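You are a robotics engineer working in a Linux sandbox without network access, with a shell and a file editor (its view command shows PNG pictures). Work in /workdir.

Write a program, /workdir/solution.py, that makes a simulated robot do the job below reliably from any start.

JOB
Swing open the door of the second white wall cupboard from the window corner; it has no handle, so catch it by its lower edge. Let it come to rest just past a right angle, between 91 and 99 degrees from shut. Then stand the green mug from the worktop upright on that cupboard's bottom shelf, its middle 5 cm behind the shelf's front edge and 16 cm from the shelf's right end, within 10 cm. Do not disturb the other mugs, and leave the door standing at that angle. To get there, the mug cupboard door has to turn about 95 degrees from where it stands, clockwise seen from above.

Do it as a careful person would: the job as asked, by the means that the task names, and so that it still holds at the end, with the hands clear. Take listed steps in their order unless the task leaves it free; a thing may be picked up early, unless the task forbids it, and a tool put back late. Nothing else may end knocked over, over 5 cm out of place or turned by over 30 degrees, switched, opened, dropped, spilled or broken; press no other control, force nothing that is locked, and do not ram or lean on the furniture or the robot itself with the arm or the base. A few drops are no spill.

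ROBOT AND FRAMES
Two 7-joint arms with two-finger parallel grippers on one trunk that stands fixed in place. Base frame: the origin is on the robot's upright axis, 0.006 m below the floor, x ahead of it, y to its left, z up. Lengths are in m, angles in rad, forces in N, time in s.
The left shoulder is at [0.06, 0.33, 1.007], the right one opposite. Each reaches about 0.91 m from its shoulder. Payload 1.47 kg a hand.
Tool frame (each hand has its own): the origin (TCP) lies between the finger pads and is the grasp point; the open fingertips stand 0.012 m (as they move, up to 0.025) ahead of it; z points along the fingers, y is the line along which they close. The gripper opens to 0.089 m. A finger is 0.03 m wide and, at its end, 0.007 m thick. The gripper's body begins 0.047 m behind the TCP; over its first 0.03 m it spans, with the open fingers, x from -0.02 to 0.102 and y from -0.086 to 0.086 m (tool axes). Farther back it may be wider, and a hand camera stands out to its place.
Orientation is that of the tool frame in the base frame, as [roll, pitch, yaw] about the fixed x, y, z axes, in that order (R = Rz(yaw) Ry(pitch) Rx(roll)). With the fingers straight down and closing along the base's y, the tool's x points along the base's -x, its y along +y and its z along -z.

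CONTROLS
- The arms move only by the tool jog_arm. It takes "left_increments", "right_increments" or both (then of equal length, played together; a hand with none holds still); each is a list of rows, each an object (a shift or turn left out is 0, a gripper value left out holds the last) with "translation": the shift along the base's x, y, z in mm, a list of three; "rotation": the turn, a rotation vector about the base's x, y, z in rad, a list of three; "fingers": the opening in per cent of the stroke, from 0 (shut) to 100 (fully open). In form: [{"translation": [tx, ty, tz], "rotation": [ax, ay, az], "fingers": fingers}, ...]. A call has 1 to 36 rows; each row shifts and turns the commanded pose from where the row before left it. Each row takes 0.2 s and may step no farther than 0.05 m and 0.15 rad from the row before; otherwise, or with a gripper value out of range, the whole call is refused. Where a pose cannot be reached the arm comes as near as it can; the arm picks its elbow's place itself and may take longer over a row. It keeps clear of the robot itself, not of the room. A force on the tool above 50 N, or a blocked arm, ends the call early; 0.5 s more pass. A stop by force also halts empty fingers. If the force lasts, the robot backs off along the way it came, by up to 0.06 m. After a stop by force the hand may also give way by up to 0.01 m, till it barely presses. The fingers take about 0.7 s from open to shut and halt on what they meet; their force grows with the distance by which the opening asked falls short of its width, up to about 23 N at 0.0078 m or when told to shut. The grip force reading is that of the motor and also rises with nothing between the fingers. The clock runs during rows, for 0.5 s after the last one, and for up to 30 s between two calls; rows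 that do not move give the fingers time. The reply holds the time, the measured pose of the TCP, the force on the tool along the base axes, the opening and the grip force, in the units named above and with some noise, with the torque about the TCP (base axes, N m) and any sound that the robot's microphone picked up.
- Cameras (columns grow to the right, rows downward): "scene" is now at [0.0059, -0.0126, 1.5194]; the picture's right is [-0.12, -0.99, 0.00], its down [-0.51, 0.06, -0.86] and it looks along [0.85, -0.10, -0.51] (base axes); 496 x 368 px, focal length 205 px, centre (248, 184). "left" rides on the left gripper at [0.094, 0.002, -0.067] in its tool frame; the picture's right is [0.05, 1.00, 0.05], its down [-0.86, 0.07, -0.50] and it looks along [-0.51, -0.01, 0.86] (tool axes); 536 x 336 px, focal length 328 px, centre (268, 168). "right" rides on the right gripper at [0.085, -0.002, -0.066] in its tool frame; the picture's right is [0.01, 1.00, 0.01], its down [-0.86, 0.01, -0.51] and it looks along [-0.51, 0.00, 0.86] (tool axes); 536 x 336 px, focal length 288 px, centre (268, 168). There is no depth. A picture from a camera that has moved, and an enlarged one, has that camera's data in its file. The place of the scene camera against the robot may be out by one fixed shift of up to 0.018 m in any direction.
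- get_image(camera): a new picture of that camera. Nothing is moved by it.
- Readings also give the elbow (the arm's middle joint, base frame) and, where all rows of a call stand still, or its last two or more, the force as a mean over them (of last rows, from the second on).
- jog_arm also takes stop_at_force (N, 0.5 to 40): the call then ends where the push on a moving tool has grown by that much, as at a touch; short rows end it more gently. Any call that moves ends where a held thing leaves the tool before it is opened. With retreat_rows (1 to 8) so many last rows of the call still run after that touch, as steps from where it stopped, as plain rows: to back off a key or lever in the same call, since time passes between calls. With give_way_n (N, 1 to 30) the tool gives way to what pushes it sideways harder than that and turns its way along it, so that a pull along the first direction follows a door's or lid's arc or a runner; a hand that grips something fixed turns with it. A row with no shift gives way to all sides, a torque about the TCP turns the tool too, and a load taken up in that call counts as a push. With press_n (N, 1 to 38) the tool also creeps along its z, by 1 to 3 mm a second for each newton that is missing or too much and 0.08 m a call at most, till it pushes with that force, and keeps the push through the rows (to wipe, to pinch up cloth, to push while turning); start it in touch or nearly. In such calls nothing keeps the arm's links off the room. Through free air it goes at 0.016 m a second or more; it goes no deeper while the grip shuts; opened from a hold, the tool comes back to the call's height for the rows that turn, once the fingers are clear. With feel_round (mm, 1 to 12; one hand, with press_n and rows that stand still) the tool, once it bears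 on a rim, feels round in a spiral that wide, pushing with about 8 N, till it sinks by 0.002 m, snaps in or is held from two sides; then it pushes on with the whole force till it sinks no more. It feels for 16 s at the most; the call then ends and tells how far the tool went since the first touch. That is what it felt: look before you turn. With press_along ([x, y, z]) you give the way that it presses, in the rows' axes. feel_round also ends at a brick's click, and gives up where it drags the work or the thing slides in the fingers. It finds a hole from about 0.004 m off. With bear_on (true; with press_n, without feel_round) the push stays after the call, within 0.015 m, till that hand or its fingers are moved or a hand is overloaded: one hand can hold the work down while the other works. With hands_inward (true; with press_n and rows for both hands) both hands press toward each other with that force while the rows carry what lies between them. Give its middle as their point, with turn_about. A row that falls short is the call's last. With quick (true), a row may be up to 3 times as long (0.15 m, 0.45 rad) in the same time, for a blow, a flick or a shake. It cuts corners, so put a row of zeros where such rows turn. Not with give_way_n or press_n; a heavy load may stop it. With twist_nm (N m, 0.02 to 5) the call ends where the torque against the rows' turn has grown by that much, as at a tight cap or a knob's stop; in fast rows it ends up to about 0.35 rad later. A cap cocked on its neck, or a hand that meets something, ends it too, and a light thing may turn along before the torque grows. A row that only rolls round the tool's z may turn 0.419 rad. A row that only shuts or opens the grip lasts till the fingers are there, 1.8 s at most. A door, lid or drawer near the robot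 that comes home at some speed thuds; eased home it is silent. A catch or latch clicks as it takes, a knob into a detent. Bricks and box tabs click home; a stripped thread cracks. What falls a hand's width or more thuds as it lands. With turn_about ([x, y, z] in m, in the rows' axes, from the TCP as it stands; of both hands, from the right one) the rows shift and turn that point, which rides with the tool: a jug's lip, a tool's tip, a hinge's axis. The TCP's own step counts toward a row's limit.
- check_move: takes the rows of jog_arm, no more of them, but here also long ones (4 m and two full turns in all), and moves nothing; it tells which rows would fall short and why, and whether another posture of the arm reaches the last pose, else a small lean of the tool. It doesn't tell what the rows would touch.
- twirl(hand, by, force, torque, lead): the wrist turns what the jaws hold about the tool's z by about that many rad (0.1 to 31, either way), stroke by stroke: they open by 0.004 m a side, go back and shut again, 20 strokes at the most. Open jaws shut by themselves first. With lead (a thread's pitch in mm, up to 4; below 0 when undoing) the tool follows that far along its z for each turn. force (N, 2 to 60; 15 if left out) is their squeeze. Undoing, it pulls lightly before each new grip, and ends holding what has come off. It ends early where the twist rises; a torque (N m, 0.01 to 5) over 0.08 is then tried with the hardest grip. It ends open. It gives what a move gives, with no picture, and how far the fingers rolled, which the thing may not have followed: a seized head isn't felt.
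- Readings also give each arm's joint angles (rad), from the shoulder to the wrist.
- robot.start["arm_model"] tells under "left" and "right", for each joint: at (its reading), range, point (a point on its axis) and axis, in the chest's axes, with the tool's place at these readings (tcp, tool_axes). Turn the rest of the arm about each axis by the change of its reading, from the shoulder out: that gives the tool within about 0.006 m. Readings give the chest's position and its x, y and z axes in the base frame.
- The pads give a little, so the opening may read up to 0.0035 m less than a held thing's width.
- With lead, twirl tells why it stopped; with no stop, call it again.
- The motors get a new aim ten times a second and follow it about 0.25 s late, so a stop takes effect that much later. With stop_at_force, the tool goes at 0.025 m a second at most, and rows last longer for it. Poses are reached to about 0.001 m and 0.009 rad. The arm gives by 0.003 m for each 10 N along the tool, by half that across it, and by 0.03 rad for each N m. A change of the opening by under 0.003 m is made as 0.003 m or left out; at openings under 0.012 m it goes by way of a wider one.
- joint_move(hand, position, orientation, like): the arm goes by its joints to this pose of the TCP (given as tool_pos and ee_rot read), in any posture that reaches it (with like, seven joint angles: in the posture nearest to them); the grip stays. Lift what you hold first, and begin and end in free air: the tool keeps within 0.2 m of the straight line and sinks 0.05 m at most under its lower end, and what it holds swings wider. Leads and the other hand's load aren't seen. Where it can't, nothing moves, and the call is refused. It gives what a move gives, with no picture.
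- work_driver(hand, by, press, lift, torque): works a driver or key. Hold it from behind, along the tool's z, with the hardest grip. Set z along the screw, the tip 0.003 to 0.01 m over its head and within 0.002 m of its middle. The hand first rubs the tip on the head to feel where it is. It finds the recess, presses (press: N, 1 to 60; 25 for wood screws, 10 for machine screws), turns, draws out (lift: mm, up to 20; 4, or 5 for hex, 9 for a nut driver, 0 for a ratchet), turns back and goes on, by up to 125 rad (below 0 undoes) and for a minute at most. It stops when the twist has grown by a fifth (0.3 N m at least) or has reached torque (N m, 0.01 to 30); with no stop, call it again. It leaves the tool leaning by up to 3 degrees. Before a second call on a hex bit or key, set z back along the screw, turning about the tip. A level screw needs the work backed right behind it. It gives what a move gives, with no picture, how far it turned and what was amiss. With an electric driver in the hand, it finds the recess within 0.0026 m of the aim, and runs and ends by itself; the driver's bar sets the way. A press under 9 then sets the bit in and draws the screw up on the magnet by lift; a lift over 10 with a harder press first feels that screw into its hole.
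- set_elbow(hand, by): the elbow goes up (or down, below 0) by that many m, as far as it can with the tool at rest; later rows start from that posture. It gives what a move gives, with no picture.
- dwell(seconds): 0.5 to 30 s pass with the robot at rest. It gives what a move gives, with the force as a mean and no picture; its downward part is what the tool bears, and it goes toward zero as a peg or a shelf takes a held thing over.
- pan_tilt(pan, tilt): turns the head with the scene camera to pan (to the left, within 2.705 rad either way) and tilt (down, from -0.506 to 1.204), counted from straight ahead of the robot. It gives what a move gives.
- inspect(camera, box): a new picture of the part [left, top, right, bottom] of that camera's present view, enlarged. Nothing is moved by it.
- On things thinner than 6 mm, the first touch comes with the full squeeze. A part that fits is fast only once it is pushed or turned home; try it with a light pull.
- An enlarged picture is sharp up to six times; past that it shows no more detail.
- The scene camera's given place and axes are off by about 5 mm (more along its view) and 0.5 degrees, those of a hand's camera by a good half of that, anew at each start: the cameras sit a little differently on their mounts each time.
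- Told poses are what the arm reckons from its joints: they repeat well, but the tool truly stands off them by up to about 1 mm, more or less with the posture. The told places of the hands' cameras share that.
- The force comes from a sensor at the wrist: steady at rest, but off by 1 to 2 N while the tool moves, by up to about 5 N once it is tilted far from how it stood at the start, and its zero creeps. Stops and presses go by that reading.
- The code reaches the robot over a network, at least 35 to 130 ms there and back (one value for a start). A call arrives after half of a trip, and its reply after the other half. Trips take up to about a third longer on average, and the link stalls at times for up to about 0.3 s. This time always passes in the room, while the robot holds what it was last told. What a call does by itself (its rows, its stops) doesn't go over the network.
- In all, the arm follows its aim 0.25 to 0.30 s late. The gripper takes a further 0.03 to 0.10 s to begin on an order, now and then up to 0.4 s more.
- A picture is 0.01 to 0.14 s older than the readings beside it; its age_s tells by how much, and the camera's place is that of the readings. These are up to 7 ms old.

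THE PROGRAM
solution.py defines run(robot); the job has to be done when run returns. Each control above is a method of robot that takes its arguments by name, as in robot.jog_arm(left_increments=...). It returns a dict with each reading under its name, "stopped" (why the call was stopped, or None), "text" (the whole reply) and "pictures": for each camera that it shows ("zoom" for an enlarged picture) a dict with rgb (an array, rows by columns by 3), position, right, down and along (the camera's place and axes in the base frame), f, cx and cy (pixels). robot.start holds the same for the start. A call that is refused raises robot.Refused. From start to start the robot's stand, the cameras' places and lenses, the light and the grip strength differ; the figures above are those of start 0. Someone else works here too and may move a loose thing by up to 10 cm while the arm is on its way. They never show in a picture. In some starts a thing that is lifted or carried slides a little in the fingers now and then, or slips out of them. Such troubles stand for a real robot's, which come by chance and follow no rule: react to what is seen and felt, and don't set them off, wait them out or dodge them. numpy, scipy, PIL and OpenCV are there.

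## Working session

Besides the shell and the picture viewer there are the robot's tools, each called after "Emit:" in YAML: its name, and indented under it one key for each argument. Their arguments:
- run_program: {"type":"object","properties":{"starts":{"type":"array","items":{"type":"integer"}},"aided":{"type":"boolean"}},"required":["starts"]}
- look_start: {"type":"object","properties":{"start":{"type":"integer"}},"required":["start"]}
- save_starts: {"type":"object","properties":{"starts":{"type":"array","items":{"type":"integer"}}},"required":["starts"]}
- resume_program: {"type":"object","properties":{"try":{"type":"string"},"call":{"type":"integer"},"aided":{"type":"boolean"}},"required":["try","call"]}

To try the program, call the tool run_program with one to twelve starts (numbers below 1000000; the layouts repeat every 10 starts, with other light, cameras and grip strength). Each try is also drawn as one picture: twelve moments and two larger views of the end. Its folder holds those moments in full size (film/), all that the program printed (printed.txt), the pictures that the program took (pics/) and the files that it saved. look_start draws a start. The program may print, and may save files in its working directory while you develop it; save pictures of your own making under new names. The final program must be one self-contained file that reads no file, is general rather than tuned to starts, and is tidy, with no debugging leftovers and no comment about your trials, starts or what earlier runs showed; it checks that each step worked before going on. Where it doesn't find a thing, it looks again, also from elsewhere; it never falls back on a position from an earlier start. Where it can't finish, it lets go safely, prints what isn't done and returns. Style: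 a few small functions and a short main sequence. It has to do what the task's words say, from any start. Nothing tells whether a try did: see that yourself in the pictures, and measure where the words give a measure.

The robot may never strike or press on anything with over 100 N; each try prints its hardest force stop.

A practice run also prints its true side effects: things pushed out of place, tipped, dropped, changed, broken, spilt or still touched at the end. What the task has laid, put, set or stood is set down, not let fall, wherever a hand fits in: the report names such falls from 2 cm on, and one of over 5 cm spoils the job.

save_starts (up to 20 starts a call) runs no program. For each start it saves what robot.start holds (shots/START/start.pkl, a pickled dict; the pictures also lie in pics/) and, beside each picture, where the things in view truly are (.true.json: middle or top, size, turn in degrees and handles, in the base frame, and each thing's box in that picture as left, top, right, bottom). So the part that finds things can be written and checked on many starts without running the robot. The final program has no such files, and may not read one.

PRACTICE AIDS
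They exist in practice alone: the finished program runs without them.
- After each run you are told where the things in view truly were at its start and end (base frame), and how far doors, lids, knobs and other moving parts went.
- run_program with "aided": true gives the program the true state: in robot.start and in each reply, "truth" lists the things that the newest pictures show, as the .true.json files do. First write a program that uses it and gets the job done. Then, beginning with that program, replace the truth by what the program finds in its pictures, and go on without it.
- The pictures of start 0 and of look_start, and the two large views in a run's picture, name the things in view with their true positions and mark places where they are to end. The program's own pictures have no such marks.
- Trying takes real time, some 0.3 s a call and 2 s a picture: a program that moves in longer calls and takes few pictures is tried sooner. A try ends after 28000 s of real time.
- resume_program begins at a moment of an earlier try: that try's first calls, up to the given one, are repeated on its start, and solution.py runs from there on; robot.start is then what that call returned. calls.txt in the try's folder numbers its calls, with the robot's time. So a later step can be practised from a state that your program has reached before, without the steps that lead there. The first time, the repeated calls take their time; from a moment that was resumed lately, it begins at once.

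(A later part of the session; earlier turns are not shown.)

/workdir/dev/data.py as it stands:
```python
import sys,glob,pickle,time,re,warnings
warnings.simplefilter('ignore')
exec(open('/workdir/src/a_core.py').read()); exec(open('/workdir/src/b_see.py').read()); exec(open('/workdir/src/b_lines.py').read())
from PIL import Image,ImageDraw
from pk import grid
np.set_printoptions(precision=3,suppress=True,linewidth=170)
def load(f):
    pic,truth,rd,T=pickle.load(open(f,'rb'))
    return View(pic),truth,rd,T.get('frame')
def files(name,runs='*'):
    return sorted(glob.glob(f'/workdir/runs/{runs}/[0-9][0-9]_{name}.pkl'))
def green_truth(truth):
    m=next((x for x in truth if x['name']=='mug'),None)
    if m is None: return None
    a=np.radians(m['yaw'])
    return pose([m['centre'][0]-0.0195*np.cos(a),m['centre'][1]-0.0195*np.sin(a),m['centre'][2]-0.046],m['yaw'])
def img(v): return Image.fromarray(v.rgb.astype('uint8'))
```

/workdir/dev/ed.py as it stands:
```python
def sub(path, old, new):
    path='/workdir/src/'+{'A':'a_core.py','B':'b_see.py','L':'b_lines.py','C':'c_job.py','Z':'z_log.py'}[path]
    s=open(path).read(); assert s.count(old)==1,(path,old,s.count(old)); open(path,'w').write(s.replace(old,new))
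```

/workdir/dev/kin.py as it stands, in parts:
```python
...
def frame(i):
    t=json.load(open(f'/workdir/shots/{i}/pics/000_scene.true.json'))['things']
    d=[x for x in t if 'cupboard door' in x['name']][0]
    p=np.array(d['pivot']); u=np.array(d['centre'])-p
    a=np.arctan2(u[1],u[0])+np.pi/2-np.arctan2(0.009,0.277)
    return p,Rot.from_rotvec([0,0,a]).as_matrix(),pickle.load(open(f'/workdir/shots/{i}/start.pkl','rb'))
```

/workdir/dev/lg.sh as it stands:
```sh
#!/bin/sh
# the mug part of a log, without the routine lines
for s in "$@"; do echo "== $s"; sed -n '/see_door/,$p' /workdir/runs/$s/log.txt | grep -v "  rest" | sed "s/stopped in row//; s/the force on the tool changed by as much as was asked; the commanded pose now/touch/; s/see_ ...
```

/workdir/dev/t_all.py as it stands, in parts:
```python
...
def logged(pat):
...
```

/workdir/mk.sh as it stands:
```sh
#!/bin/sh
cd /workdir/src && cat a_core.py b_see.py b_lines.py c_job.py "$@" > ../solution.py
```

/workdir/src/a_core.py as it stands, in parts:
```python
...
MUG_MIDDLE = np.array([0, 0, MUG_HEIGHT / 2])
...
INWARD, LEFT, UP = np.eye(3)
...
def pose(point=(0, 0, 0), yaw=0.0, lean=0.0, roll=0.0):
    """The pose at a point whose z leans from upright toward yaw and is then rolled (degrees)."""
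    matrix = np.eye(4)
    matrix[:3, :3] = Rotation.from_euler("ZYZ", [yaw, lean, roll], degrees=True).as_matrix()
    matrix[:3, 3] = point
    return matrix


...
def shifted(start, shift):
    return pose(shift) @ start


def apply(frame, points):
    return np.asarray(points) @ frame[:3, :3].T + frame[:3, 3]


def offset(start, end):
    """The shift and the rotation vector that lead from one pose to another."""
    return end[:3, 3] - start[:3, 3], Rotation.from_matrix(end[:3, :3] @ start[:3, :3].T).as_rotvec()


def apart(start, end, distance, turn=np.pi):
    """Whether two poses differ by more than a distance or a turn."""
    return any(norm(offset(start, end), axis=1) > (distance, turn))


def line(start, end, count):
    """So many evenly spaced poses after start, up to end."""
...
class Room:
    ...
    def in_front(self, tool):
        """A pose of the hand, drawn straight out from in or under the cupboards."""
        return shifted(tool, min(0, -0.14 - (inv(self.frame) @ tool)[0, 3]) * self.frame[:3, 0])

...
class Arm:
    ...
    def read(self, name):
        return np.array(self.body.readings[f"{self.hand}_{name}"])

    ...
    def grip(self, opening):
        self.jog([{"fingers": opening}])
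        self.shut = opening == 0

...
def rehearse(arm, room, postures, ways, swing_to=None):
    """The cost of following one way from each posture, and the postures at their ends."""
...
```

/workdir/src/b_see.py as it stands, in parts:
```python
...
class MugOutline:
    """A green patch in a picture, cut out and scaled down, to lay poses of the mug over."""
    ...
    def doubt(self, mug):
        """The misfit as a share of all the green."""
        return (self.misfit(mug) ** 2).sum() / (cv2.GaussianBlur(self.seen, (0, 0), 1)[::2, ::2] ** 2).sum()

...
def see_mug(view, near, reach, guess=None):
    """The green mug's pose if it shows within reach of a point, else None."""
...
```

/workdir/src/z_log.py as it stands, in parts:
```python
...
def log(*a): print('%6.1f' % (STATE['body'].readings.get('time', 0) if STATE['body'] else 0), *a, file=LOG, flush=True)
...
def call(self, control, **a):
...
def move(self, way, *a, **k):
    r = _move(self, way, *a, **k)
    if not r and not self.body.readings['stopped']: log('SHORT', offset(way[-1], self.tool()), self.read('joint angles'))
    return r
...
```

```bash
cd /workdir/dev && python - <<'E'
from ed import sub
sub('B','dark = cv2.dilate((green < 0.13).astype(np.uint8), np.ones((3, 3))) > 0','dark = cv2.dilate(np.uint8(green < 0.2), np.ones((3, 3))) > 0')
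E
cat > t_reg.py <<'E'
from t_all import *
_b=MugOutline.best
def best(s,*a):
    m=_b(s,*a); best.d=min(best.d,s.doubt(m)); return m
MugOutline.best=best
C=list(logged(sys.argv[2])); k=int(sys.argv[1]); D=[]
def tool(rd):
    T=pose(rd['right_tool_pos']); T[:3,:3]=Rotation.from_euler('xyz',rd['right_ee_rot']).as_matrix(); return T
for a,b in (('038_start8754/29','038_start8754/30'),('038_start2310/11','038_start2310/12')):
    a,b='../runs/%s_right.pkl'%a,'../runs/%s_right.pkl'%b
    if a in dict(C):
        _,_,ra,F=load(a); _,_,rb,_=load(b); C.append((b,inv(F)@tool(rb)@inv(tool(ra))@F@dict(C)[a]))
for f,L in C[k::2]:
    v,_,rd,F=load(f); M=F@L; best.d=9
    m=see_mug(v,apply(M,MUG_MIDDLE),0.08,M); D.append(best.d)
    if m is None or best.d>0.1 or apart(m,M,0.005,0.1): print(f[8:],'%.2f'%best.d,None if m is None else norm(offset(M,m),axis=1))
print(np.percentile(D,[50,90,99]))
E
(python t_reg.py 0 '03[678]*' > /tmp/r0 & python t_reg.py 1 '03[678]*' > /tmp/r1; wait); cat /tmp/r0 /tmp/r1
```

```text
036_start80/13_right.pkl 0.10 [0.001 0.004]
[0.012 0.035 0.091]
036_start80/10_right.pkl 0.00 [0.    0.231]
036_start80/12_right.pkl 0.12 [0.001 0.005]
036_start80/21_right.pkl 0.12 [0.002 0.012]
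036_start80/37_right.pkl 0.11 [0.001 0.005]
038_start8754/30_right.pkl 0.13 [0.007 0.077]
[0.013 0.041 0.115]
```

```bash
cd /workdir && cat > src/z_lay.py <<'E'


# ---- development harness: the first carry tips the mug over instead
_carry = carry
def carry(arm, room, places, hold):
    if STATE.get('laid'): return _carry(arm, room, places, hold)
    STATE['laid'] = True
    rng = np.random.default_rng(int(1e4 * abs(room.frame[0, 3])))
    best = []
    for _ in range(6):
        heading = rng.uniform(-100, 20)
        middle = apply(inv(room.frame) @ places[0], MUG_MIDDLE) + [0, 0, 0.02]
        about = room.frame @ pose(middle, heading)
        goal = about @ pose(lean=42) @ inv(about) @ shifted(places[0], 0.02 * UP) @ hold
        way = line(shifted(places[0], 0.025 * UP) @ hold, goal, 5)
        best.append((rehearse(arm, room, arm.read('joint angles')[None], np.array([way]), room.door)[0][0] > 100, len(best), heading, way))
    _, _, heading, way = min(best)
    log('TIP toward', heading)
    arm.move([shifted(places[0], 0.025 * UP) @ hold, *way], 0.02)
    arm.grip(100)
    arm.body.call('dwell', seconds=1)
    arm.move([arm.tool() @ pose((0, 0, -0.07))], 0.02)
    arm.move([shifted(room.in_front(arm.tool()), rise * UP) for rise in (0, 0.05)], 0.02)
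E
./mk.sh z_log.py z_lay.py
```

```text
(no output)
```

Emit:
run_program:
  starts: [100,101,103,105,106,108]

```text
start 100: the program ran to its end; ended at 202 s after 96 calls; force stops 0; side effects: check towel is still touched; picture: runs/039_start100/film.png
truly, at the start (base frame, m): mug cupboard door middle [0.828, -0.242, 1.796], turned to 0.0 degrees (shut 0.0, open 100.0); mug middle [0.565, -0.387, 0.962], turned -40.0 degrees
truly, at the end (base frame, m): mug cupboard door middle [0.795, 0.164, 1.796], turned to 94.6 degrees (shut 0.0, open 100.0); mug middle [0.838, -0.37, 1.405], turned -11.0 degrees; teacup middle [0.779, -0.429, 1.686], turned -101.0 degrees; mug middle [0.908, -0.259, 1.405], turned -129.0 degrees; teacup middle [0.864, -0.319, 1.686], turned -89.0 degrees; mug middle [0.892, -0.457, 1.405], turned -131.0 degrees; mug middle [0.995, -0.334, 1.405], turned -128.0 degrees; kettle lid middle [0.816, -0.232, 1.131], turned to -0.0 degrees (shut 0.0, open 82.0); teacup middle [0.91, -0.483, 1.686], turned -131.0 degrees; mug middle [1.007, -0.139, 1.405], turned -130.0 degrees; teacup middle [0.99, -0.32, 1.686], turned -159.0 degrees; teacup middle [0.984, -0.144, 1.686], turned -162.0 degrees
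truly, parts that move: mug cupboard door turns from 0 (shut) to 100 (open) degrees: 0 at the start, 0 to 94.6 on the way, 94.6 at the end; kettle lid turns from 0 (shut) to 82 (open) degrees: -0 at the start, -0 to -0 on the way, -0 at the end; kettle switch turns from 0 (shut) to 14 (open) degrees: 0 at the start, 0 to 0 on the way, 0 at the end; dishwasher start button slides from 0 (shut) to 2 (open) mm: -0 at the start, -0 to -0 on the way, -0 at the end; dishwasher program dial turns from 0 (shut) to 240 (open) degrees: 0 at the start, 0 to 0 on the way, 0 at the end; dishwasher power button slides from 0 (shut) to 2 (open) mm: -0 at the start, -0 to -0 on the way, -0 at the end
Done: the mug stands on the shelf and the door at 95 degrees.

start 101: the program ran to its end; ended at 209 s after 111 calls; force stops 0; side effects: none; picture: runs/039_start101/film.png
truly, at the start (base frame, m): mug cupboard door middle [0.386, -0.839, 1.784], turned to 0.0 degrees (shut 0.0, open 100.0); mug middle [0.105, -0.73, 0.95], turned -90.0 degrees
truly, at the end (base frame, m): mug cupboard door middle [0.676, -0.553, 1.784], turned to 94.6 degrees (shut 0.0, open 100.0); mug middle [0.3, -0.921, 1.393], turned -33.0 degrees; mug middle [0.424, -0.912, 1.393], turned -179.0 degrees; teacup middle [0.228, -0.936, 1.674], turned -148.0 degrees; teacup middle [0.369, -0.912, 1.674], turned 137.0 degrees; mug middle [0.262, -1.027, 1.393], turned 179.0 degrees; mug middle [0.422, -1.027, 1.393], turned -178.0 degrees; mug middle [0.58, -0.911, 1.393], turned -180.0 degrees; teacup middle [0.556, -0.927, 1.674], turned 158.0 degrees; kettle lid middle [0.386, -0.824, 1.119], turned to -0.0 degrees (shut 0.0, open 82.0); teacup middle [0.219, -1.073, 1.674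], turned 142.0 degrees; teacup middle [0.454, -1.065, 1.674], turned -131.0 degrees
truly, parts that move: mug cupboard door turns from 0 (shut) to 100 (open) degrees: 0 at the start, 0 to 94.6 on the way, 94.6 at the end; kettle lid turns from 0 (shut) to 82 (open) degrees: -0 at the start, -0 to -0 on the way, -0 at the end; dishwasher power button slides from 0 (shut) to 2 (open) mm: -0 at the start, -0 to -0 on the way, -0 at the end; kettle switch turns from 0 (shut) to 14 (open) degrees: 0 at the start, 0 to 0 on the way, 0 at the end
Done: the mug stands on the shelf and the door at 94 degrees.

start 103: the program ran to its end; ended at 198 s after 94 calls; force stops 0; side effects: none; picture: runs/039_start103/film.png
truly, at the start (base frame, m): mug cupboard door middle [0.812, -0.327, 1.794], turned to 0.0 degrees (shut 0.0, open 100.0); mug middle [0.534, -0.444, 0.96], turned -46.0 degrees
truly, at the end (base frame, m): mug cupboard door middle [0.824, 0.083, 1.794], turned to 95.4 degrees (shut 0.0, open 100.0); mug middle [0.806, -0.452, 1.403], turned -8.0 degrees; teacup middle [0.726, -0.489, 1.684], turned -155.0 degrees; mug middle [0.889, -0.353, 1.403], turned -135.0 degrees; teacup middle [0.882, -0.38, 1.684], turned -126.0 degrees; mug middle [0.853, -0.548, 1.403], turned -137.0 degrees; mug middle [0.968, -0.436, 1.403], turned -134.0 degrees; kettle lid middle [0.801, -0.316, 1.129], turned to -0.0 degrees (shut 0.0, open 82.0); mug middle [1.0, -0.244, 1.403], turned -136.0 degrees; teacup middle [0.914, -0.528, 1.684], turned -99.0 degrees; teacup middle [0.989, -0.251, 1.684], turned -150.0 degrees
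truly, parts that move: mug cupboard door turns from 0 (shut) to 100 (open) degrees: 0 at the start, 0 to 95.4 on the way, 95.4 at the end; kettle lid turns from 0 (shut) to 82 (open) degrees: -0 at the start, -0 to -0 on the way, -0 at the end; kettle switch turns from 0 (shut) to 14 (open) degrees: 0 at the start, 0 to 0 on the way, 0 at the end; dishwasher start button slides from 0 (shut) to 2 (open) mm: -0 at the start, -0 to -0 on the way, -0 at the end
Done: the mug stands on the shelf and the door at 95 degrees.

start 105: the program ran to its end; ended at 191 s after 96 calls; force stops 0; side effects: none; picture: runs/039_start105/film.png
truly, at the start (base frame, m): mug cupboard door middle [0.43, -0.728, 1.781], turned to 0.0 degrees (shut 0.0, open 100.0); mug middle [0.141, -0.643, 0.947], turned -85.0 degrees; kettle lid middle [0.428, -0.713, 1.116], turned to -0.0 degrees (shut 0.0, open 82.0)
truly, at the end (base frame, m): mug cupboard door middle [0.696, -0.419, 1.781], turned to 94.7 degrees (shut 0.0, open 100.0); mug middle [0.348, -0.82, 1.39], turned -44.0 degrees; mug middle [0.474, -0.797, 1.39], turned -174.0 degrees; teacup middle [0.272, -0.817, 1.671], turned -149.0 degrees; teacup middle [0.449, -0.8, 1.671], turned 163.0 degrees; mug middle [0.322, -0.925, 1.39], turned -176.0 degrees; mug middle [0.482, -0.912, 1.39], turned -173.0 degrees; mug middle [0.629, -0.783, 1.39], turned -175.0 degrees; kettle lid middle [0.428, -0.713, 1.116], turned to -0.0 degrees (shut 0.0, open 82.0); teacup middle [0.603, -0.786, 1.671], turned -157.0 degrees; teacup middle [0.379, -0.944, 1.671], turned -148.0 degrees
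truly, parts that move: mug cupboard door turns from 0 (shut) to 100 (open) degrees: 0 at the start, 0 to 94.7 on the way, 94.7 at the end; kettle lid turns from 0 (shut) to 82 (open) degrees: -0 at the start, -0 to -0 on the way, -0 at the end; dishwasher program dial turns from 0 (shut) to 240 (open) degrees: 0 at the start, 0 to 0 on the way, 0 at the end; kettle switch turns from 0 (shut) to 14 (open) degrees: 0 at the start, 0 to 0 on the way, 0 at the end
Done: the mug stands on the shelf and the door at 94 degrees.

start 106: the program ran to its end; ended at 199 s after 94 calls; force stops 0; side effects: none; picture: runs/039_start106/film.png
truly, at the start (base frame, m): mug cupboard door middle [0.767, -0.417, 1.786], turned to 0.0 degrees (shut 0.0, open 100.0); mug middle [0.481, -0.509, 0.952], turned -51.0 degrees
truly, at the end (base frame, m): mug cupboard door middle [0.815, -0.01, 1.786], turned to 95.3 degrees (shut 0.0, open 100.0); mug middle [0.751, -0.538, 1.395], turned 5.0 degrees; teacup middle [0.685, -0.564, 1.676], turned -172.0 degrees; mug middle [0.842, -0.449, 1.395], turned -140.0 degrees; teacup middle [0.832, -0.491, 1.676], turned -115.0 degrees; mug middle [0.789, -0.64, 1.395], turned -142.0 degrees; mug middle [0.914, -0.539, 1.395], turned -139.0 degrees; mug middle [0.963, -0.35, 1.395], turned -141.0 degrees; kettle lid middle [0.757, -0.405, 1.121], turned to -0.0 degrees (shut 0.0, open 82.0); teacup middle [0.807, -0.677, 1.676], turned -103.0 degrees; teacup middle [0.94, -0.361, 1.676], turned -135.0 degrees; teacup middle [0.91, -0.572, 1.676], turned -119.0 degrees
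truly, parts that move: mug cupboard door turns from 0 (shut) to 100 (open) degrees: 0 at the start, 0 to 95.3 on the way, 95.3 at the end; kettle switch turns from 0 (shut) to 14 (open) degrees: 0 at the start, 0 to 0 on the way, 0 at the end; kettle lid turns from 0 (shut) to 82 (open) degrees: -0 at the start, -0 to -0 on the way, -0 at the end; dishwasher program dial turns from 0 (shut) to 240 (open) degrees: 0 at the start, 0 to 0 on the way, 0 at the end; dishwasher power button slides from 0 (shut) to 2 (open) mm: -0 at the start, -0 to -0 on the way, -0 at the end
Done: the mug stands on the shelf and the door at 94 degrees.

start 108: the program ran to its end; ended at 220 s after 110 calls; force stops 0; side effects: none; picture: runs/039_start108/film.png
truly, at the start (base frame, m): mug cupboard door middle [0.523, -0.748, 1.796], turned to 0.0 degrees (shut 0.0, open 100.0); mug middle [0.235, -0.661, 0.963], turned -85.0 degrees
truly, at the end (base frame, m): mug cupboard door middle [0.79, -0.44, 1.796], turned to 94.7 degrees (shut 0.0, open 100.0); mug middle [0.446, -0.832, 1.406], turned -43.0 degrees; mug middle [0.567, -0.817, 1.406], turned -174.0 degrees; teacup middle [0.372, -0.839, 1.686], turned -162.0 degrees; teacup middle [0.557, -0.819, 1.686], turned -177.0 degrees; mug middle [0.414, -0.944, 1.406], turned -176.0 degrees; mug middle [0.574, -0.932, 1.406], turned -174.0 degrees; teacup middle [0.534, -0.918, 1.686], turned 139.0 degrees; mug middle [0.722, -0.803, 1.406], turned -175.0 degrees; teacup middle [0.398, -0.965, 1.686], turned -130.0 degrees; kettle lid middle [0.522, -0.732, 1.131], turned to -0.0 degrees (shut 0.0, open 82.0); teacup middle [0.707, -0.818, 1.686], turned 178.0 degrees
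truly, parts that move: mug cupboard door turns from 0 (shut) to 100 (open) degrees: 0 at the start, 0 to 94.7 on the way, 94.7 at the end; kettle lid turns from 0 (shut) to 82 (open) degrees: -0 at the start, -0 to -0 on the way, -0 at the end; kettle switch turns from 0 (shut) to 14 (open) degrees: 0 at the start, 0 to 0 on the way, 0 at the end
Done: the mug stands on the shelf and the door at 94 degrees.
```

```bash
cd /workdir/runs && ../dev/lg.sh 039_start100 | sed -n '/TIP/,$p'; for s in 101 103 105 106 108; do echo == $s; ../dev/lg.sh 039_start$s | sed -n '/TIP/,/take_mug/p'; done; cat ../src/z_t10.py ../src/z_t80.py; for r in 02[0-9]* 03[0-5]*; do echo $r $(wc -l < $r/calls.txt) $(tail -1 $r/calls.txt) $(ls $r | tr '\n' ' ' | cut -c1-60); done
```

```text
 123.2 TIP toward 12.93887863600169
 132.2 pic 10', None)
 133.1 plan ('right', 0.3, 1)
 142.0 pic 11 [-0.078 -0.519 -0.421] x[ 1.   -0.05 -0.02] z[0.02 0.   1.  ]')
 142.0 plan ('right', 11.1, 58)
 156.2 pic 12 [-0.079 -0.518 -0.422] x[ 1.   -0.05 -0.  ] z[0. 0. 1.]')
 159.8 pic 13 [-0.079 -0.518 -0.422] x[ 1.   -0.05  0.  ] z[-0.  0.  1.]')
 163.7 pic 14 [-0.078 -0.518 -0.422] x[ 1.   -0.05 -0.  ] z[0. 0. 1.]')
 163.7 close_in True
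 165.9 take_mug ('hold', array([ 1.  , -0.  , -0.09]), 'width', 0.0775, 'in [ 0.076 -0.379  0.083] x[0.08 0.04 1.  ] z[ 
 166.9 pic 15 [-0.079 -0.517 -0.392] x[ 1.   -0.05 -0.01] z[0.01 0.   1.  ]')
 169.0 pic 16 [-0.137 -0.519 -0.352] x[ 1.   -0.05  0.01] z[-0.01 -0.    1.  ]')
 171.3 pic 17 [-0.134 -0.499 -0.271] x[1.   0.07 0.01] z[-0.01 -0.01  1.  ]')
 173.5 pic 18 [-0.132 -0.482 -0.191] x[0.99 0.17 0.  ] z[-0.  0.  1.]')
 175.8 pic 19 [-0.129 -0.462 -0.112] x[ 0.96  0.27 -0.  ] z[ 0. -0.  1.]')
 177.9 pic 20 [-0.124 -0.445 -0.033] x[0.93 0.37 0.01] z[-0.01  0.    1.  ]')
 180.3 pic 21 [-0.122 -0.426  0.048] x[ 0.88  0.47 -0.  ] z[ 0. -0.  1.]')
 185.9 pic 22 [-0.021 -0.402  0.049] x[0.88 0.47 0.01] z[-0.01  0.    1.  ]')
 191.4 pic 23 [ 0.077 -0.377  0.047] x[ 0.87  0.49 -0.01] z[ 0.01 -0.    1.  ]')
 196.2 STOP  18 (right hand): touch  [ 1.7 -0.3  0.7]
 196.2 touch True [-0.001  0.001  0.002]
 200.5 let_go [-0.141 -0.426  0.144] x[0.07 0.02 1.  ] z[ 0.88  0.46 -0.07]
 200.5 carry [-0.141 -0.426  0.144] x[0.07 0.02 1.  ] z[ 0.88  0.46 -0.07]
 200.5 pic 24 [ 0.077 -0.378  0.021] x[0.88 0.47 0.  ] z[-0. -0.  1.]')
 202.1 see_door 94.75
== 101
  96.9 TIP toward -71.26267204806794
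 105.8 pic 8', None)
 106.7 plan ('right', 0.5, 1)
 115.6 pic 9 [-0.125 -0.549 -0.423] x[ 1.    0.1  -0.01] z[ 0.01 -0.01  1.  ]')
 115.6 plan ('right', 4.5, 12)
 127.3 pic 10 [-0.121 -0.546 -0.424] x[ 1.   -0.02 -0.  ] z[ 0.   -0.02  1.  ]')
 131.1 pic 11 [-0.121 -0.546 -0.424] x[ 1.   -0.02 -0.  ] z[ 0.   -0.01  1.  ]')
 134.9 pic 12 [-0.122 -0.544 -0.423] x[ 1.   -0.01 -0.01] z[ 0.01 -0.05  1.  ]')
 134.9 close_in True
 137.2 take_mug ('hold', array([ 0.53, -0.76, -0.37]), 'width', 0.078, 'in [ 0.076 -0.378  0.084] x[0.37 0.   0.93] z[ 0
== 103
 119.0 TIP toward -14.692321631731133
 127.3 pic 9', None)
 128.2 plan ('right', 0.3, 1)
 137.1 pic 10 [-0.126 -0.498 -0.425] x[ 1.   -0.08 -0.01] z[0.01 0.01 1.  ]')
 137.1 plan ('right', 11.3, 38)
 152.1 pic 11 [-0.127 -0.498 -0.423] x[ 1.   -0.01 -0.  ] z[ 0. -0.  1.]')
 155.7 pic 12 [-0.127 -0.498 -0.422] x[ 1.   -0.01 -0.  ] z[0. 0. 1.]')
 160.2 pic 13 [-0.128 -0.498 -0.423] x[ 1.   -0.01 -0.01] z[0.01 0.   1.  ]')
 160.2 close_in True
 162.5 take_mug ('hold', array([ 0.94, -0.34, -0.09]), 'width', 0.078, 'in [ 0.076 -0.379  0.083] x[0.08 0.02 1.  ] z[ 0
== 105
 114.5 TIP toward -81.77955163879325
 122.9 pic 10', None)
 123.8 plan ('right', 0.2, 1)
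 132.6 pic 11 [-0.112 -0.511 -0.392] x[ 0.74  0.41 -0.53] z[ 0.49 -0.87  0.01]')
 132.6 plan ('right', 12.2, 18)
 147.5 pic 12 [-0.116 -0.506 -0.385] x[ 0.75  0.4  -0.53] z[ 0.48 -0.88  0.03]')
 149.3 pic 13 [-0.116 -0.507 -0.384] x[ 0.75  0.4  -0.53] z[ 0.49 -0.87  0.02]')
 153.1 pic 14 [-0.116 -0.506 -0.384] x[ 0.75  0.4  -0.53] z[ 0.48 -0.87  0.03]')
 153.1 close_in True
 155.2 take_mug ('hold', array([ 0.76, -0.64, -0.09]), 'width', 0.0788, 'in [ 0.076 -0.378  0.083] x[0.09 0.   1.  ] z[ 
== 106
 123.2 TIP toward 10.524572067544625
 131.8 pic 9', None)
 132.7 plan ('right', 0.2, 1)
 141.7 pic 10 [-0.202 -0.566 -0.428] x[ 0.97  0.26 -0.01] z[0.01 0.   1.  ]')
 141.7 plan ('right', 3.9, 26)
 153.6 pic 11 [-0.205 -0.566 -0.424] x[ 0.97  0.23 -0.01] z[ 0.01 -0.01  1.  ]')
 157.1 pic 12 [-0.205 -0.566 -0.424] x[ 0.97  0.23 -0.  ] z[ 0.01 -0.01  1.  ]')
 160.9 pic 13 [-0.205 -0.567 -0.424] x[ 0.97  0.23 -0.01] z[0.01 0.   1.  ]')
 160.9 close_in True
 163.1 take_mug ('hold', array([ 0.75, -0.63, -0.22]), 'width', 0.0789, 'in [ 0.076 -0.379  0.083] x[0.22 0.06 0.97] z[ 
== 108
 129.7 TIP toward -10.391038866135858
 138.3 pic 10', None)
 139.3 plan ('right', 0.2, 1)
 148.3 pic 11 [-0.221 -0.565 -0.411] x[ 0.8  -0.25 -0.55] z[ 0.56 -0.03  0.83]')
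 148.3 plan ('right', 1.7, 12)
 160.1 pic 12 [-0.226 -0.568 -0.41 ] x[ 0.82  0.14 -0.56] z[ 0.57 -0.01  0.82]')
 161.8 close_in False
 161.8 plan ('right', 1.8, 12)
 173.1 pic 13 [-0.226 -0.568 -0.41 ] x[ 0.82  0.14 -0.56] z[ 0.57 -0.01  0.82]')
 176.4 pic 14 [-0.225 -0.567 -0.41 ] x[ 0.82  0.14 -0.56] z[ 0.57 -0.01  0.82]')
 180.4 pic 15 [-0.225 -0.565 -0.41 ] x[ 0.82  0.14 -0.55] z[ 0.56 -0.03  0.83]')
 180.4 close_in True
 182.9 take_mug ('hold', array([ 0.71, -0.6 , -0.37]), 'width', 0.0789, 'in [ 0.076 -0.378  0.084] x[0.37 0.   0.93] z[ 
def run(robot):
    body, room = resumed(robot, '/workdir/runs/018_start10/07_right.pkl')
    body.right.rest = pose((0.327, -0.33, 1.23), 0, 180)
    park(body.right, room)

def resumed(robot, f):
    d = pickle.load(open(f,'rb'))
    st = dict(d[2]); st.update(robot.start)
    class R: 
        start = st; Refused = robot.Refused
        def __getattr__(s, k): return getattr(robot, k)
    body = Body(R()); STATE['body'] = body
    room = Room(d[3]['frame']); room.door = 95; STATE['room'] = room
    return body, room
def run(robot):
    body, room = resumed(robot, '/workdir/runs/018_start80/07_right.pkl')
    arm = body.right
    q = arm.read('joint angles'); log(q, loc(arm.tool()))
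    b = arm.balls(q); log(apply(inv(room.frame), b[0])); log(room.gaps(b, 95)[0] - arm.radii)
    body.face(b[0, 5]); body.look('scene')
    r = body.call('inspect', camera='scene', box=[148, 110, 348, 258])
    pickle.dump((r['pictures']['zoom'], None, {k: v for k, v in body.readings.items() if k not in ('pictures', 'truth')}, {'frame': room.frame}), open('20_zoom.pkl', 'wb'))
    body.call('pan_tilt', pan=1.2, tilt=1.2); body.look('scene')
020_start80 56 56 123.2 s get_image 01_scene.pkl 02_scene.pkl 20_zoom.pkl calls.txt film film.pn
021_start70 92 92 165.0 s get_image 01_scene.pkl 02_scene.pkl 03_scene.pkl 04_scene.pkl 05_scene
022_start10 2 2 3.1 s dwell calls.txt film film.png printed.txt solution.py
023_start10 17 17 135.8 s get_image calls.txt film film.png pics printed.txt round.png solution.
024_start10 9 9 23.8 s dwell calls.txt film film.png printed.txt solution.py
025_start10 25 25 76.1 s dwell calls.txt film film.png printed.txt solution.py
026_start10 50 50 145.6 s jog_arm calls.txt film film.png log.txt pics printed.txt solution.py
027_start10 14 14 50.6 s dwell calls.txt film film.png printed.txt solution.py
028_start10 17 17 62.4 s dwell calls.txt film film.png printed.txt solution.py
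029_start10 21 21 69.3 s dwell calls.txt film film.png printed.txt solution.py
030_start10 5 5 7.3 s get_image calls.txt film film.png pics printed.txt solution.py towel.p
031_start10 49 49 136.9 s get_image calls.txt film film.png pics printed.txt solution.py towel.p
032_start70 5 5 6.5 s get_image calls.txt film film.png pics printed.txt solution.py towel.p
033_start10 15 15 57.0 s dwell calls.txt film film.png printed.txt solution.py
034_start10 16 16 62.0 s dwell calls.txt film film.png printed.txt solution.py
035_start80 18 18 63.5 s dwell calls.txt film film.png printed.txt solution.py
```

View /workdir/runs/039_start100/film.png

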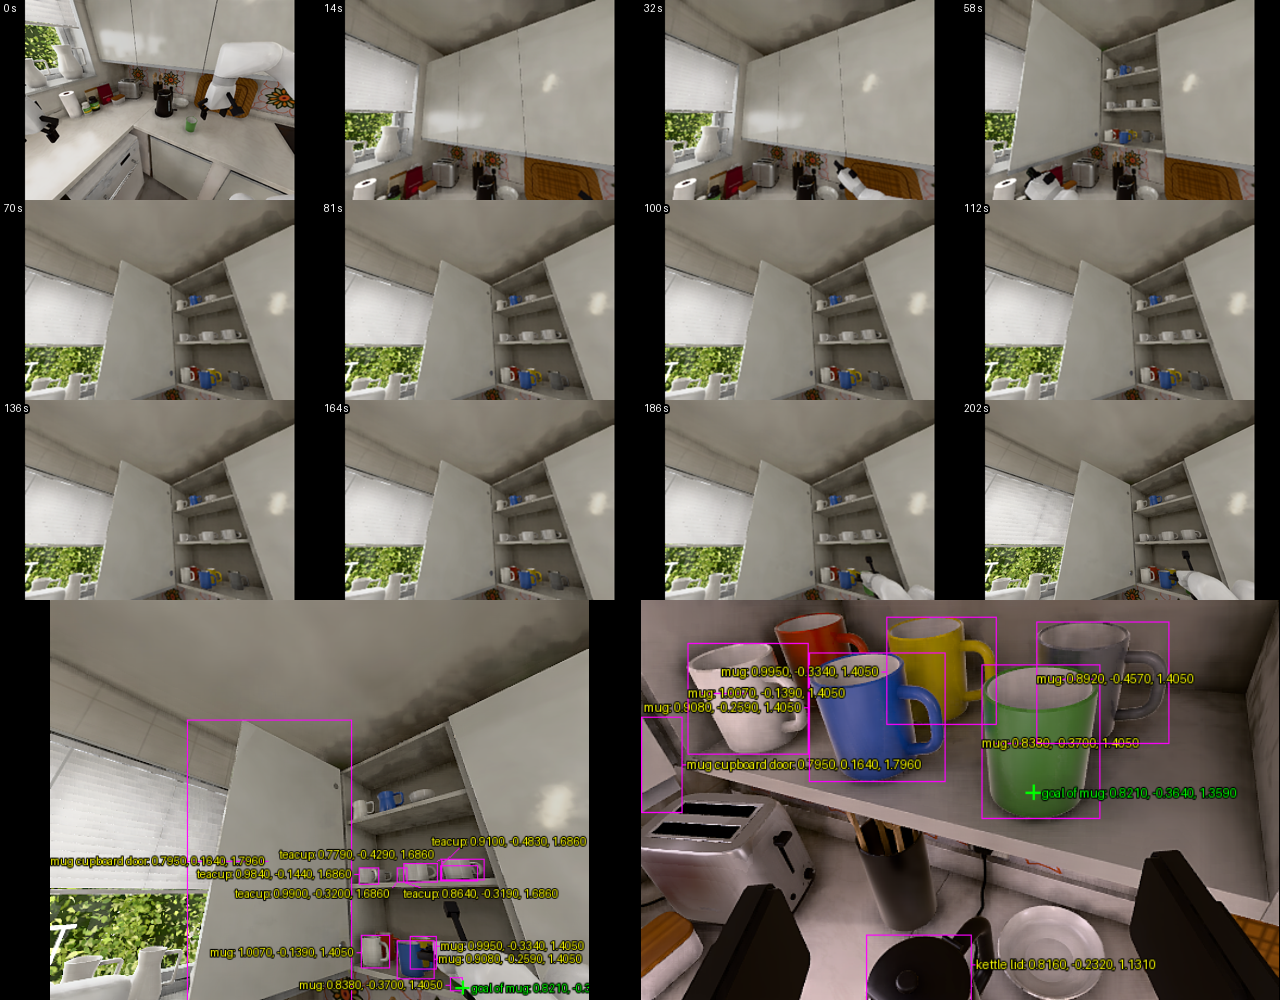

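```bash
cd /workdir/runs && sed '/TIP/q' 039_start100/log.txt | cut -c1-130; grep -A8 "pic 10" 039_start100/log.txt | cut -c1-130; for r in 022 024 025 027 028 029 033 034 035; do echo "--- $r"; tail -n 12 ${r}_*/solution.py | cut -c1-170; done | head -120
```

```text
   1.5 see_cupboard (array([ 0.984, -0.016,  1.335]), -39.69)
   1.5 find_cupboard 
   1.5 plan ('right', 13.5, 6)
   1.5 plan ('left', 1058.5, 24)
   7.2 plan ('right', 13.5, 2)
  11.8    rest [12.9] [ 0.745 -0.946 -0.808  2.009 -0.054  1.642 -1.916]
  14.5    rest [12.7] [ 0.438 -0.991 -0.958  2.215  0.419  1.442 -1.276]
  17.1    rest [12.5] [ 0.152 -0.988 -0.866  2.334  0.894  1.375 -0.497]
  19.7    rest [12.3] [-0.019 -0.963 -0.571  2.442  1.37   1.093  0.335]
  22.3    rest [12.] [ 0.087 -0.663 -0.4    2.438  2.059  0.726  0.833]
  39.1 STOP stopped in row 33 (right hand): the force on the tool changed by as much as was asked; the commanded pose now  [ 1.4  
  39.1 touch True [0.    0.    0.007]
  39.1 see_corner ((array([ 0.984, -0.016,  1.34 ]), -39.69), (array([ 0.999, -0.025,  1.34 ]), -39.69))
  62.3 swung [-0.48  -0.021 -0.126] x[-0.12  0.48 -0.87] z[-0.2   0.84  0.5 ] [-0.744 -0.156 -0.111] x[-0.77 -0.64  0.  ] z[ 0. -0
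  63.6 see_door 94.75
  65.2 plan ('right', 1.1, 5)
  67.8    rest [0.4] [0.518 0.304 0.084 1.599 2.327 0.904 0.201]
  70.2    rest [0.3] [ 0.45  -0.056  0.     1.901  1.932  0.808 -0.024]
  71.8    rest [0.2] [ 0.337 -0.412 -0.002  2.183  1.436  0.637 -0.175]
  73.5    rest [0.1] [ 0.086 -0.78   0.086  2.473  0.911  0.536 -0.23 ]
  75.3    rest [0.] [-0.248 -1.166  0.164  2.712  0.452  0.572 -0.347]
  75.3 see_mug ('pic 4', '[-0.124 -0.555 -0.423] x[ 1.    0.02 -0.02] z[ 0.02 -0.    1.  ]')
  75.3 plan ('right', 20.0, 22)
  81.3    rest [18.8] [ 0.042 -0.489  0.396  2.197  0.506  1.511  0.117]
  84.7    rest [18.5] [0.248 0.126 0.833 1.881 0.045 1.986 1.019]
  87.4    rest [18.1] [ 0.607  0.489  0.733  1.679 -0.326  2.354  1.812]
  90.0    rest [18.] [ 0.625  0.487  0.504  1.712 -0.801  2.33   2.103]
  92.6    rest [7.2] [ 0.356  0.332  0.326  1.909 -1.265  1.927  2.323]
  93.5 see_mug ('pic 5', '[-0.122 -0.552 -0.423] x[ 1.   -0.04 -0.  ] z[-0.   -0.01  1.  ]')
  97.2 see_mug ('pic 6', '[-0.04  -0.511 -0.422] x[ 1.   -0.04 -0.  ] z[ 0. -0.  1.]')
  99.6 close_in False
  99.6 plan ('right', 14.3, 40)
 104.5    rest [13.4] [ 0.412 -0.096  0.363  1.763 -1.203  2.056  2.208]
 106.4    rest [13.3] [ 0.483 -0.194  0.538  1.662 -1.353  2.321  2.19 ]
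 108.0    rest [13.3] [ 0.473 -0.159  0.557  1.705 -1.457  2.311  2.164]
 109.8    rest [13.2] [ 0.363 -0.073  0.401  1.859 -1.443  1.991  2.194]
 112.4    rest [7.7] [ 0.264  0.225  0.293  2.075 -1.517  1.599  2.299]
 113.4 see_mug ('pic 7', '[-0.041 -0.512 -0.422] x[ 1.   -0.04 -0.  ] z[ 0.   -0.01  1.  ]')
 117.0 see_mug ('pic 8', '[-0.041 -0.511 -0.422] x[ 1.   -0.04  0.  ] z[-0.   -0.01  1.  ]')
 120.9 see_mug ('pic 9', '[-0.041 -0.512 -0.423] x[ 1.   -0.04 -0.01] z[0.01 0.01 1.  ]')
 120.9 close_in True
 123.2 take_mug ('hold', array([ 0.94, -0.34, -0.09]), 'width', 0.078, 'in', '[ 0.076 -0.379  0.083] x[0.08 0.04 1.  ] z[ 0.88  0.
 123.2 TIP toward 12.93887863600169
 132.2 see_mug ('pic 10', None)
 133.1 plan ('right', 0.3, 1)
 135.6    rest [0.] [ 0.187 -0.052  0.358  1.88  -0.911  1.496  1.47 ]
 137.2    rest [0.] [ 0.166 -0.22   0.461  2.004 -0.888  1.471  1.522]
 138.8    rest [0.] [ 0.202 -0.353  0.468  2.098 -0.874  1.422  1.546]
 140.4    rest [0.] [ 0.232 -0.461  0.436  2.173 -0.867  1.335  1.55 ]
 142.0    rest [0.] [ 0.258 -0.548  0.384  2.222 -0.864  1.232  1.532]
 142.0 see_mug ('pic 11', '[-0.078 -0.519 -0.421] x[ 1.   -0.05 -0.02] z[0.02 0.   1.  ]')
 142.0 plan ('right', 11.1, 58)
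--- 022
def run(robot):
    robot.dwell(seconds=1)
--- 024
def run(robot):
    robot.dwell(seconds=1)
--- 025
def run(robot):
    robot.dwell(seconds=1)
--- 027
def run(robot):
    robot.dwell(seconds=1)
--- 028
def run(robot):
    robot.dwell(seconds=1)
--- 029
def run(robot):
    robot.dwell(seconds=1)
--- 033
def run(robot):
    r=robot.dwell(seconds=3)
    for s in robot.start,r: print({k:s[k] for k in ("chest position","chest axes","right_joint angles","right_wrist_force","right_tool_pos","right_elbow")})
--- 034
def run(robot):
    r=robot.dwell(seconds=3)
    for s in robot.start,r: print({k:s[k] for k in ("chest position","chest axes","right_joint angles","right_wrist_force","right_tool_pos","right_elbow")})
--- 035
def run(robot):
    r=robot.dwell(seconds=3)
    for s in robot.start,r: print({k:s[k] for k in ("chest position","chest axes","right_joint angles","right_wrist_force","right_tool_pos","right_elbow")})
```

View /workdir/runs/031_start10/towel.png

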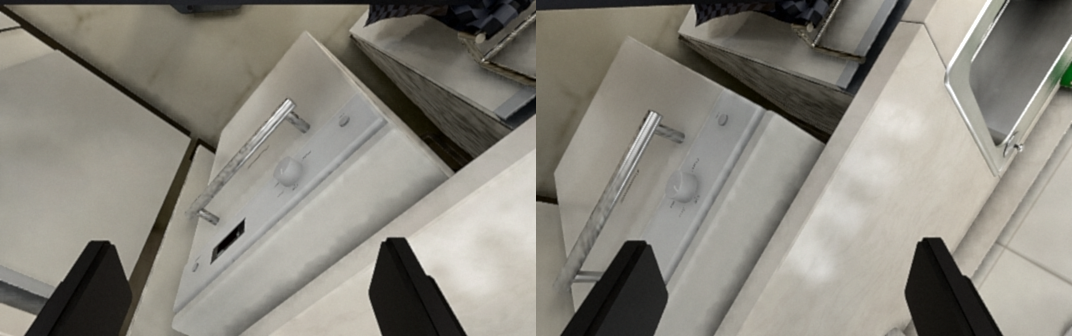

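```bash
cd /workdir && printf 'def run(robot):\n    robot.dwell(seconds=0.5)\n' > solution.py; awk '{printf "%s:%s%s ", $1,$2,substr($4,1,1)}' runs/039_start100/calls.txt
```

```text
1:1.5p 2:1.6g 3:7.2j 4:11.8j 5:14.5j 6:17.1j 7:19.7j 8:22.3j 9:22.4g 10:31.9j 11:39.1j 12:41.2j 13:49.0j 14:53.2j 15:57.9j 16:62.3j 17:63.6p 18:63.6g 19:65.2j 20:67.8j 21:70.2j 22:71.8j 23:73.5j 24:75.3j 25:75.4g 26:81.3j 27:84.7j 28:87.4j 29:90.0j 30:92.6j 31:93.5j 32:93.5g 33:97.2j 34:97.3g 35:99.6j 36:104.5j 37:106.4j 38:108.0j 39:109.8j 40:112.4j 41:113.4j 42:113.5g 43:117.0j 44:117.1g 45:120.9j 46:121.0g 47:123.2j 48:126.2j 49:127.2j 50:128.8d 51:130.2j 52:132.2j 53:132.2g 54:133.1j 55:135.6j 56:137.2j 57:138.8j 58:140.4j 59:142.0j 60:142.1g 61:146.3j 62:147.9j 63:149.5j 64:152.0j 65:154.6j 66:156.2j 67:156.2g 68:159.8j 69:159.9g 70:163.7j 71:163.7g 72:165.9j 73:166.9j 74:167.0g 75:169.0j 76:169.0g 77:171.3j 78:171.4g 79:173.5j 80:173.7g 81:175.8j 82:175.9g 83:177.9j 84:178.0g 85:180.3j 86:180.4g 87:185.9j 88:185.9g 89:191.4j 90:191.5g 91:196.2j 92:197.2j 93:200.5j 94:200.6g 95:202.1p 96:202.2g 
```

Emit:
resume_program:
  try: "039_start100"
  call: 47

```text
start 100: the program ran to its end; ended at 124 s after 1 calls; force stops 0; side effects: mug is still touched; picture: runs/040_start100/film.png
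truly, at the start (base frame, m): mug cupboard door middle [0.828, -0.242, 1.796], turned to 0.0 degrees (shut 0.0, open 100.0); mug middle [0.565, -0.387, 0.962], turned -40.0 degrees
truly, at the end (base frame, m): mug cupboard door middle [0.795, 0.164, 1.796], turned to 94.6 degrees (shut 0.0, open 100.0); mug middle [0.656, -0.408, 0.962], turned -39.0 degrees; kettle middle [0.833, -0.255, 1.03], turned -52.0 degrees; kettle base middle [0.814, -0.23, 0.928], turned -52.0 degrees; spoon rest middle [0.908, -0.438, 0.937], turned -40.0 degrees; carving board middle [0.735, -0.762, 1.085], turned -130.0 degrees
truly, parts that move: mug cupboard door turns from 0 (shut) to 100 (open) degrees: 0 at the start, 0 to 94.6 on the way, 94.6 at the end; kettle lid turns from 0 (shut) to 82 (open) degrees: -0 at the start, -0 to -0 on the way, -0 at the end; kettle switch turns from 0 (shut) to 14 (open) degrees: 0 at the start, 0 to 0 on the way, 0 at the end; dishwasher start button slides from 0 (shut) to 2 (open) mm: -0 at the start, -0 to -0 on the way, -0 at the end; dishwasher program dial turns from 0 (shut) to 240 (open) degrees: 0 at the start, 0 to 0 on the way, 0 at the end; dishwasher power button slides from 0 (shut) to 2 (open) mm: -0 at the start, -0 to -0 on the way, -0 at the end
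```

Emit:
resume_program:
  try: "039_start100"
  call: 52

```text
start 100: the program ran to its end; ended at 133 s after 1 calls; force stops 0; side effects: none; picture: runs/041_start100/film.png
truly, at the start (base frame, m): mug cupboard door middle [0.828, -0.242, 1.796], turned to 0.0 degrees (shut 0.0, open 100.0); mug middle [0.565, -0.387, 0.962], turned -40.0 degrees
truly, at the end (base frame, m): mug cupboard door middle [0.795, 0.164, 1.796], turned to 94.6 degrees (shut 0.0, open 100.0); mug middle [0.622, -0.389, 0.962], turned -42.0 degrees; kettle switch middle [0.773, -0.333, 0.954], turned to 0.0 degrees (shut 0.0, open 14.0); kettle middle [0.833, -0.255, 1.03], turned -52.0 degrees; kettle base middle [0.814, -0.23, 0.928], turned -52.0 degrees
truly, parts that move: mug cupboard door turns from 0 (shut) to 100 (open) degrees: 0 at the start, 0 to 94.6 on the way, 94.6 at the end; kettle switch turns from 0 (shut) to 14 (open) degrees: 0 at the start, 0 to 0 on the way, 0 at the end
```

Emit:
resume_program:
  try: "039_start100"
  call: 86

```text
start 100: the program ran to its end; ended at 182 s after 1 calls; force stops 0; side effects: mug is still touched; check towel is still touched; picture: runs/042_start100/film.png
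truly, at the start (base frame, m): mug cupboard door middle [0.828, -0.242, 1.796], turned to 0.0 degrees (shut 0.0, open 100.0); mug middle [0.565, -0.387, 0.962], turned -40.0 degrees
truly, at the end (base frame, m): mug cupboard door middle [0.795, 0.164, 1.796], turned to 94.6 degrees (shut 0.0, open 100.0); mug middle [0.654, -0.28, 1.433], turned -11.0 degrees; mug middle [0.908, -0.259, 1.405], turned -129.0 degrees; teacup middle [0.779, -0.429, 1.686], turned -101.0 degrees; mug middle [0.892, -0.457, 1.405], turned -131.0 degrees; teacup middle [0.864, -0.319, 1.686], turned -89.0 degrees; mug middle [0.995, -0.334, 1.405], turned -128.0 degrees; mug middle [1.007, -0.139, 1.405], turned -130.0 degrees; teacup middle [0.91, -0.483, 1.686], turned -131.0 degrees; teacup middle [0.99, -0.32, 1.686], turned -159.0 degrees
truly, parts that move: mug cupboard door turns from 0 (shut) to 100 (open) degrees: 0 at the start, 0 to 94.6 on the way, 94.6 at the end
```

Emit:
resume_program:
  try: "039_start100"
  call: 66

```text
start 100: the program ran to its end; ended at 157 s after 1 calls; force stops 0; side effects: check towel is still touched; picture: runs/043_start100/film.png
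truly, at the start (base frame, m): mug cupboard door middle [0.828, -0.242, 1.796], turned to 0.0 degrees (shut 0.0, open 100.0); mug middle [0.565, -0.387, 0.962], turned -40.0 degrees
truly, at the end (base frame, m): mug cupboard door middle [0.795, 0.164, 1.796], turned to 94.6 degrees (shut 0.0, open 100.0); mug middle [0.622, -0.389, 0.962], turned -42.0 degrees; kettle switch middle [0.773, -0.333, 0.954], turned to 0.0 degrees (shut 0.0, open 14.0); kettle middle [0.833, -0.255, 1.03], turned -52.0 degrees; kettle base middle [0.814, -0.23, 0.928], turned -52.0 degrees; spoon rest middle [0.908, -0.438, 0.937], turned -40.0 degrees
truly, parts that move: mug cupboard door turns from 0 (shut) to 100 (open) degrees: 0 at the start, 0 to 94.6 on the way, 94.6 at the end; kettle switch turns from 0 (shut) to 14 (open) degrees: 0 at the start, 0 to 0 on the way, 0 at the end
```

```bash
cd /workdir/runs; grep -A7 "142.0 plan" 039_start100/log.txt | cut -c1-130
```

```text
 142.0 plan ('right', 11.1, 58)
 146.3    rest [10.6] [ 0.206 -0.707  0.482  2.169 -1.002  1.3    1.625]
 147.9    rest [10.5] [ 0.159 -0.796  0.517  2.162 -1.152  1.297  1.775]
 149.5    rest [10.5] [ 0.045 -0.749  0.6    2.208 -1.319  1.262  1.983]
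 152.0    rest [10.5] [-0.087 -0.541  0.693  2.335 -1.518  1.216  2.18 ]
 154.6    rest [6.3] [-0.195 -0.227  0.649  2.515 -1.676  1.129  2.37 ]
 156.2 see_mug ('pic 12', '[-0.079 -0.518 -0.422] x[ 1.   -0.05 -0.  ] z[0. 0. 1.]')
 159.8 see_mug ('pic 13', '[-0.079 -0.518 -0.422] x[ 1.   -0.05  0.  ] z[-0.  0.  1.]')
```

Emit:
resume_program:
  try: "039_start100"
  call: 61

```text
start 100: the program ran to its end; ended at 147 s after 1 calls; force stops 0; side effects: none; picture: runs/044_start100/film.png
truly, at the start (base frame, m): mug cupboard door middle [0.828, -0.242, 1.796], turned to 0.0 degrees (shut 0.0, open 100.0); mug middle [0.565, -0.387, 0.962], turned -40.0 degrees
truly, at the end (base frame, m): mug cupboard door middle [0.795, 0.164, 1.796], turned to 94.6 degrees (shut 0.0, open 100.0); mug middle [0.622, -0.389, 0.962], turned -42.0 degrees; kettle lid middle [0.816, -0.232, 1.131], turned to -0.0 degrees (shut 0.0, open 82.0)
truly, parts that move: mug cupboard door turns from 0 (shut) to 100 (open) degrees: 0 at the start, 0 to 94.6 on the way, 94.6 at the end; kettle lid turns from 0 (shut) to 82 (open) degrees: -0 at the start, -0 to -0 on the way, -0 at the end
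```

Emit:
resume_program:
  try: "039_start100"
  call: 64

```text
start 100: the program ran to its end; ended at 153 s after 1 calls; force stops 0; side effects: check towel is still touched; picture: runs/045_start100/film.png
truly, at the start (base frame, m): mug cupboard door middle [0.828, -0.242, 1.796], turned to 0.0 degrees (shut 0.0, open 100.0); mug middle [0.565, -0.387, 0.962], turned -40.0 degrees
truly, at the end (base frame, m): mug cupboard door middle [0.795, 0.164, 1.796], turned to 94.6 degrees (shut 0.0, open 100.0); mug middle [0.622, -0.389, 0.962], turned -42.0 degrees; kettle lid middle [0.816, -0.232, 1.131], turned to -0.0 degrees (shut 0.0, open 82.0); kettle switch middle [0.773, -0.333, 0.954], turned to 0.0 degrees (shut 0.0, open 14.0); kettle middle [0.833, -0.255, 1.03], turned -52.0 degrees
truly, parts that move: mug cupboard door turns from 0 (shut) to 100 (open) degrees: 0 at the start, 0 to 94.6 on the way, 94.6 at the end; kettle switch turns from 0 (shut) to 14 (open) degrees: 0 at the start, 0 to 0 on the way, 0 at the end; kettle lid turns from 0 (shut) to 82 (open) degrees: -0 at the start, -0 to -0 on the way, -0 at the end
```

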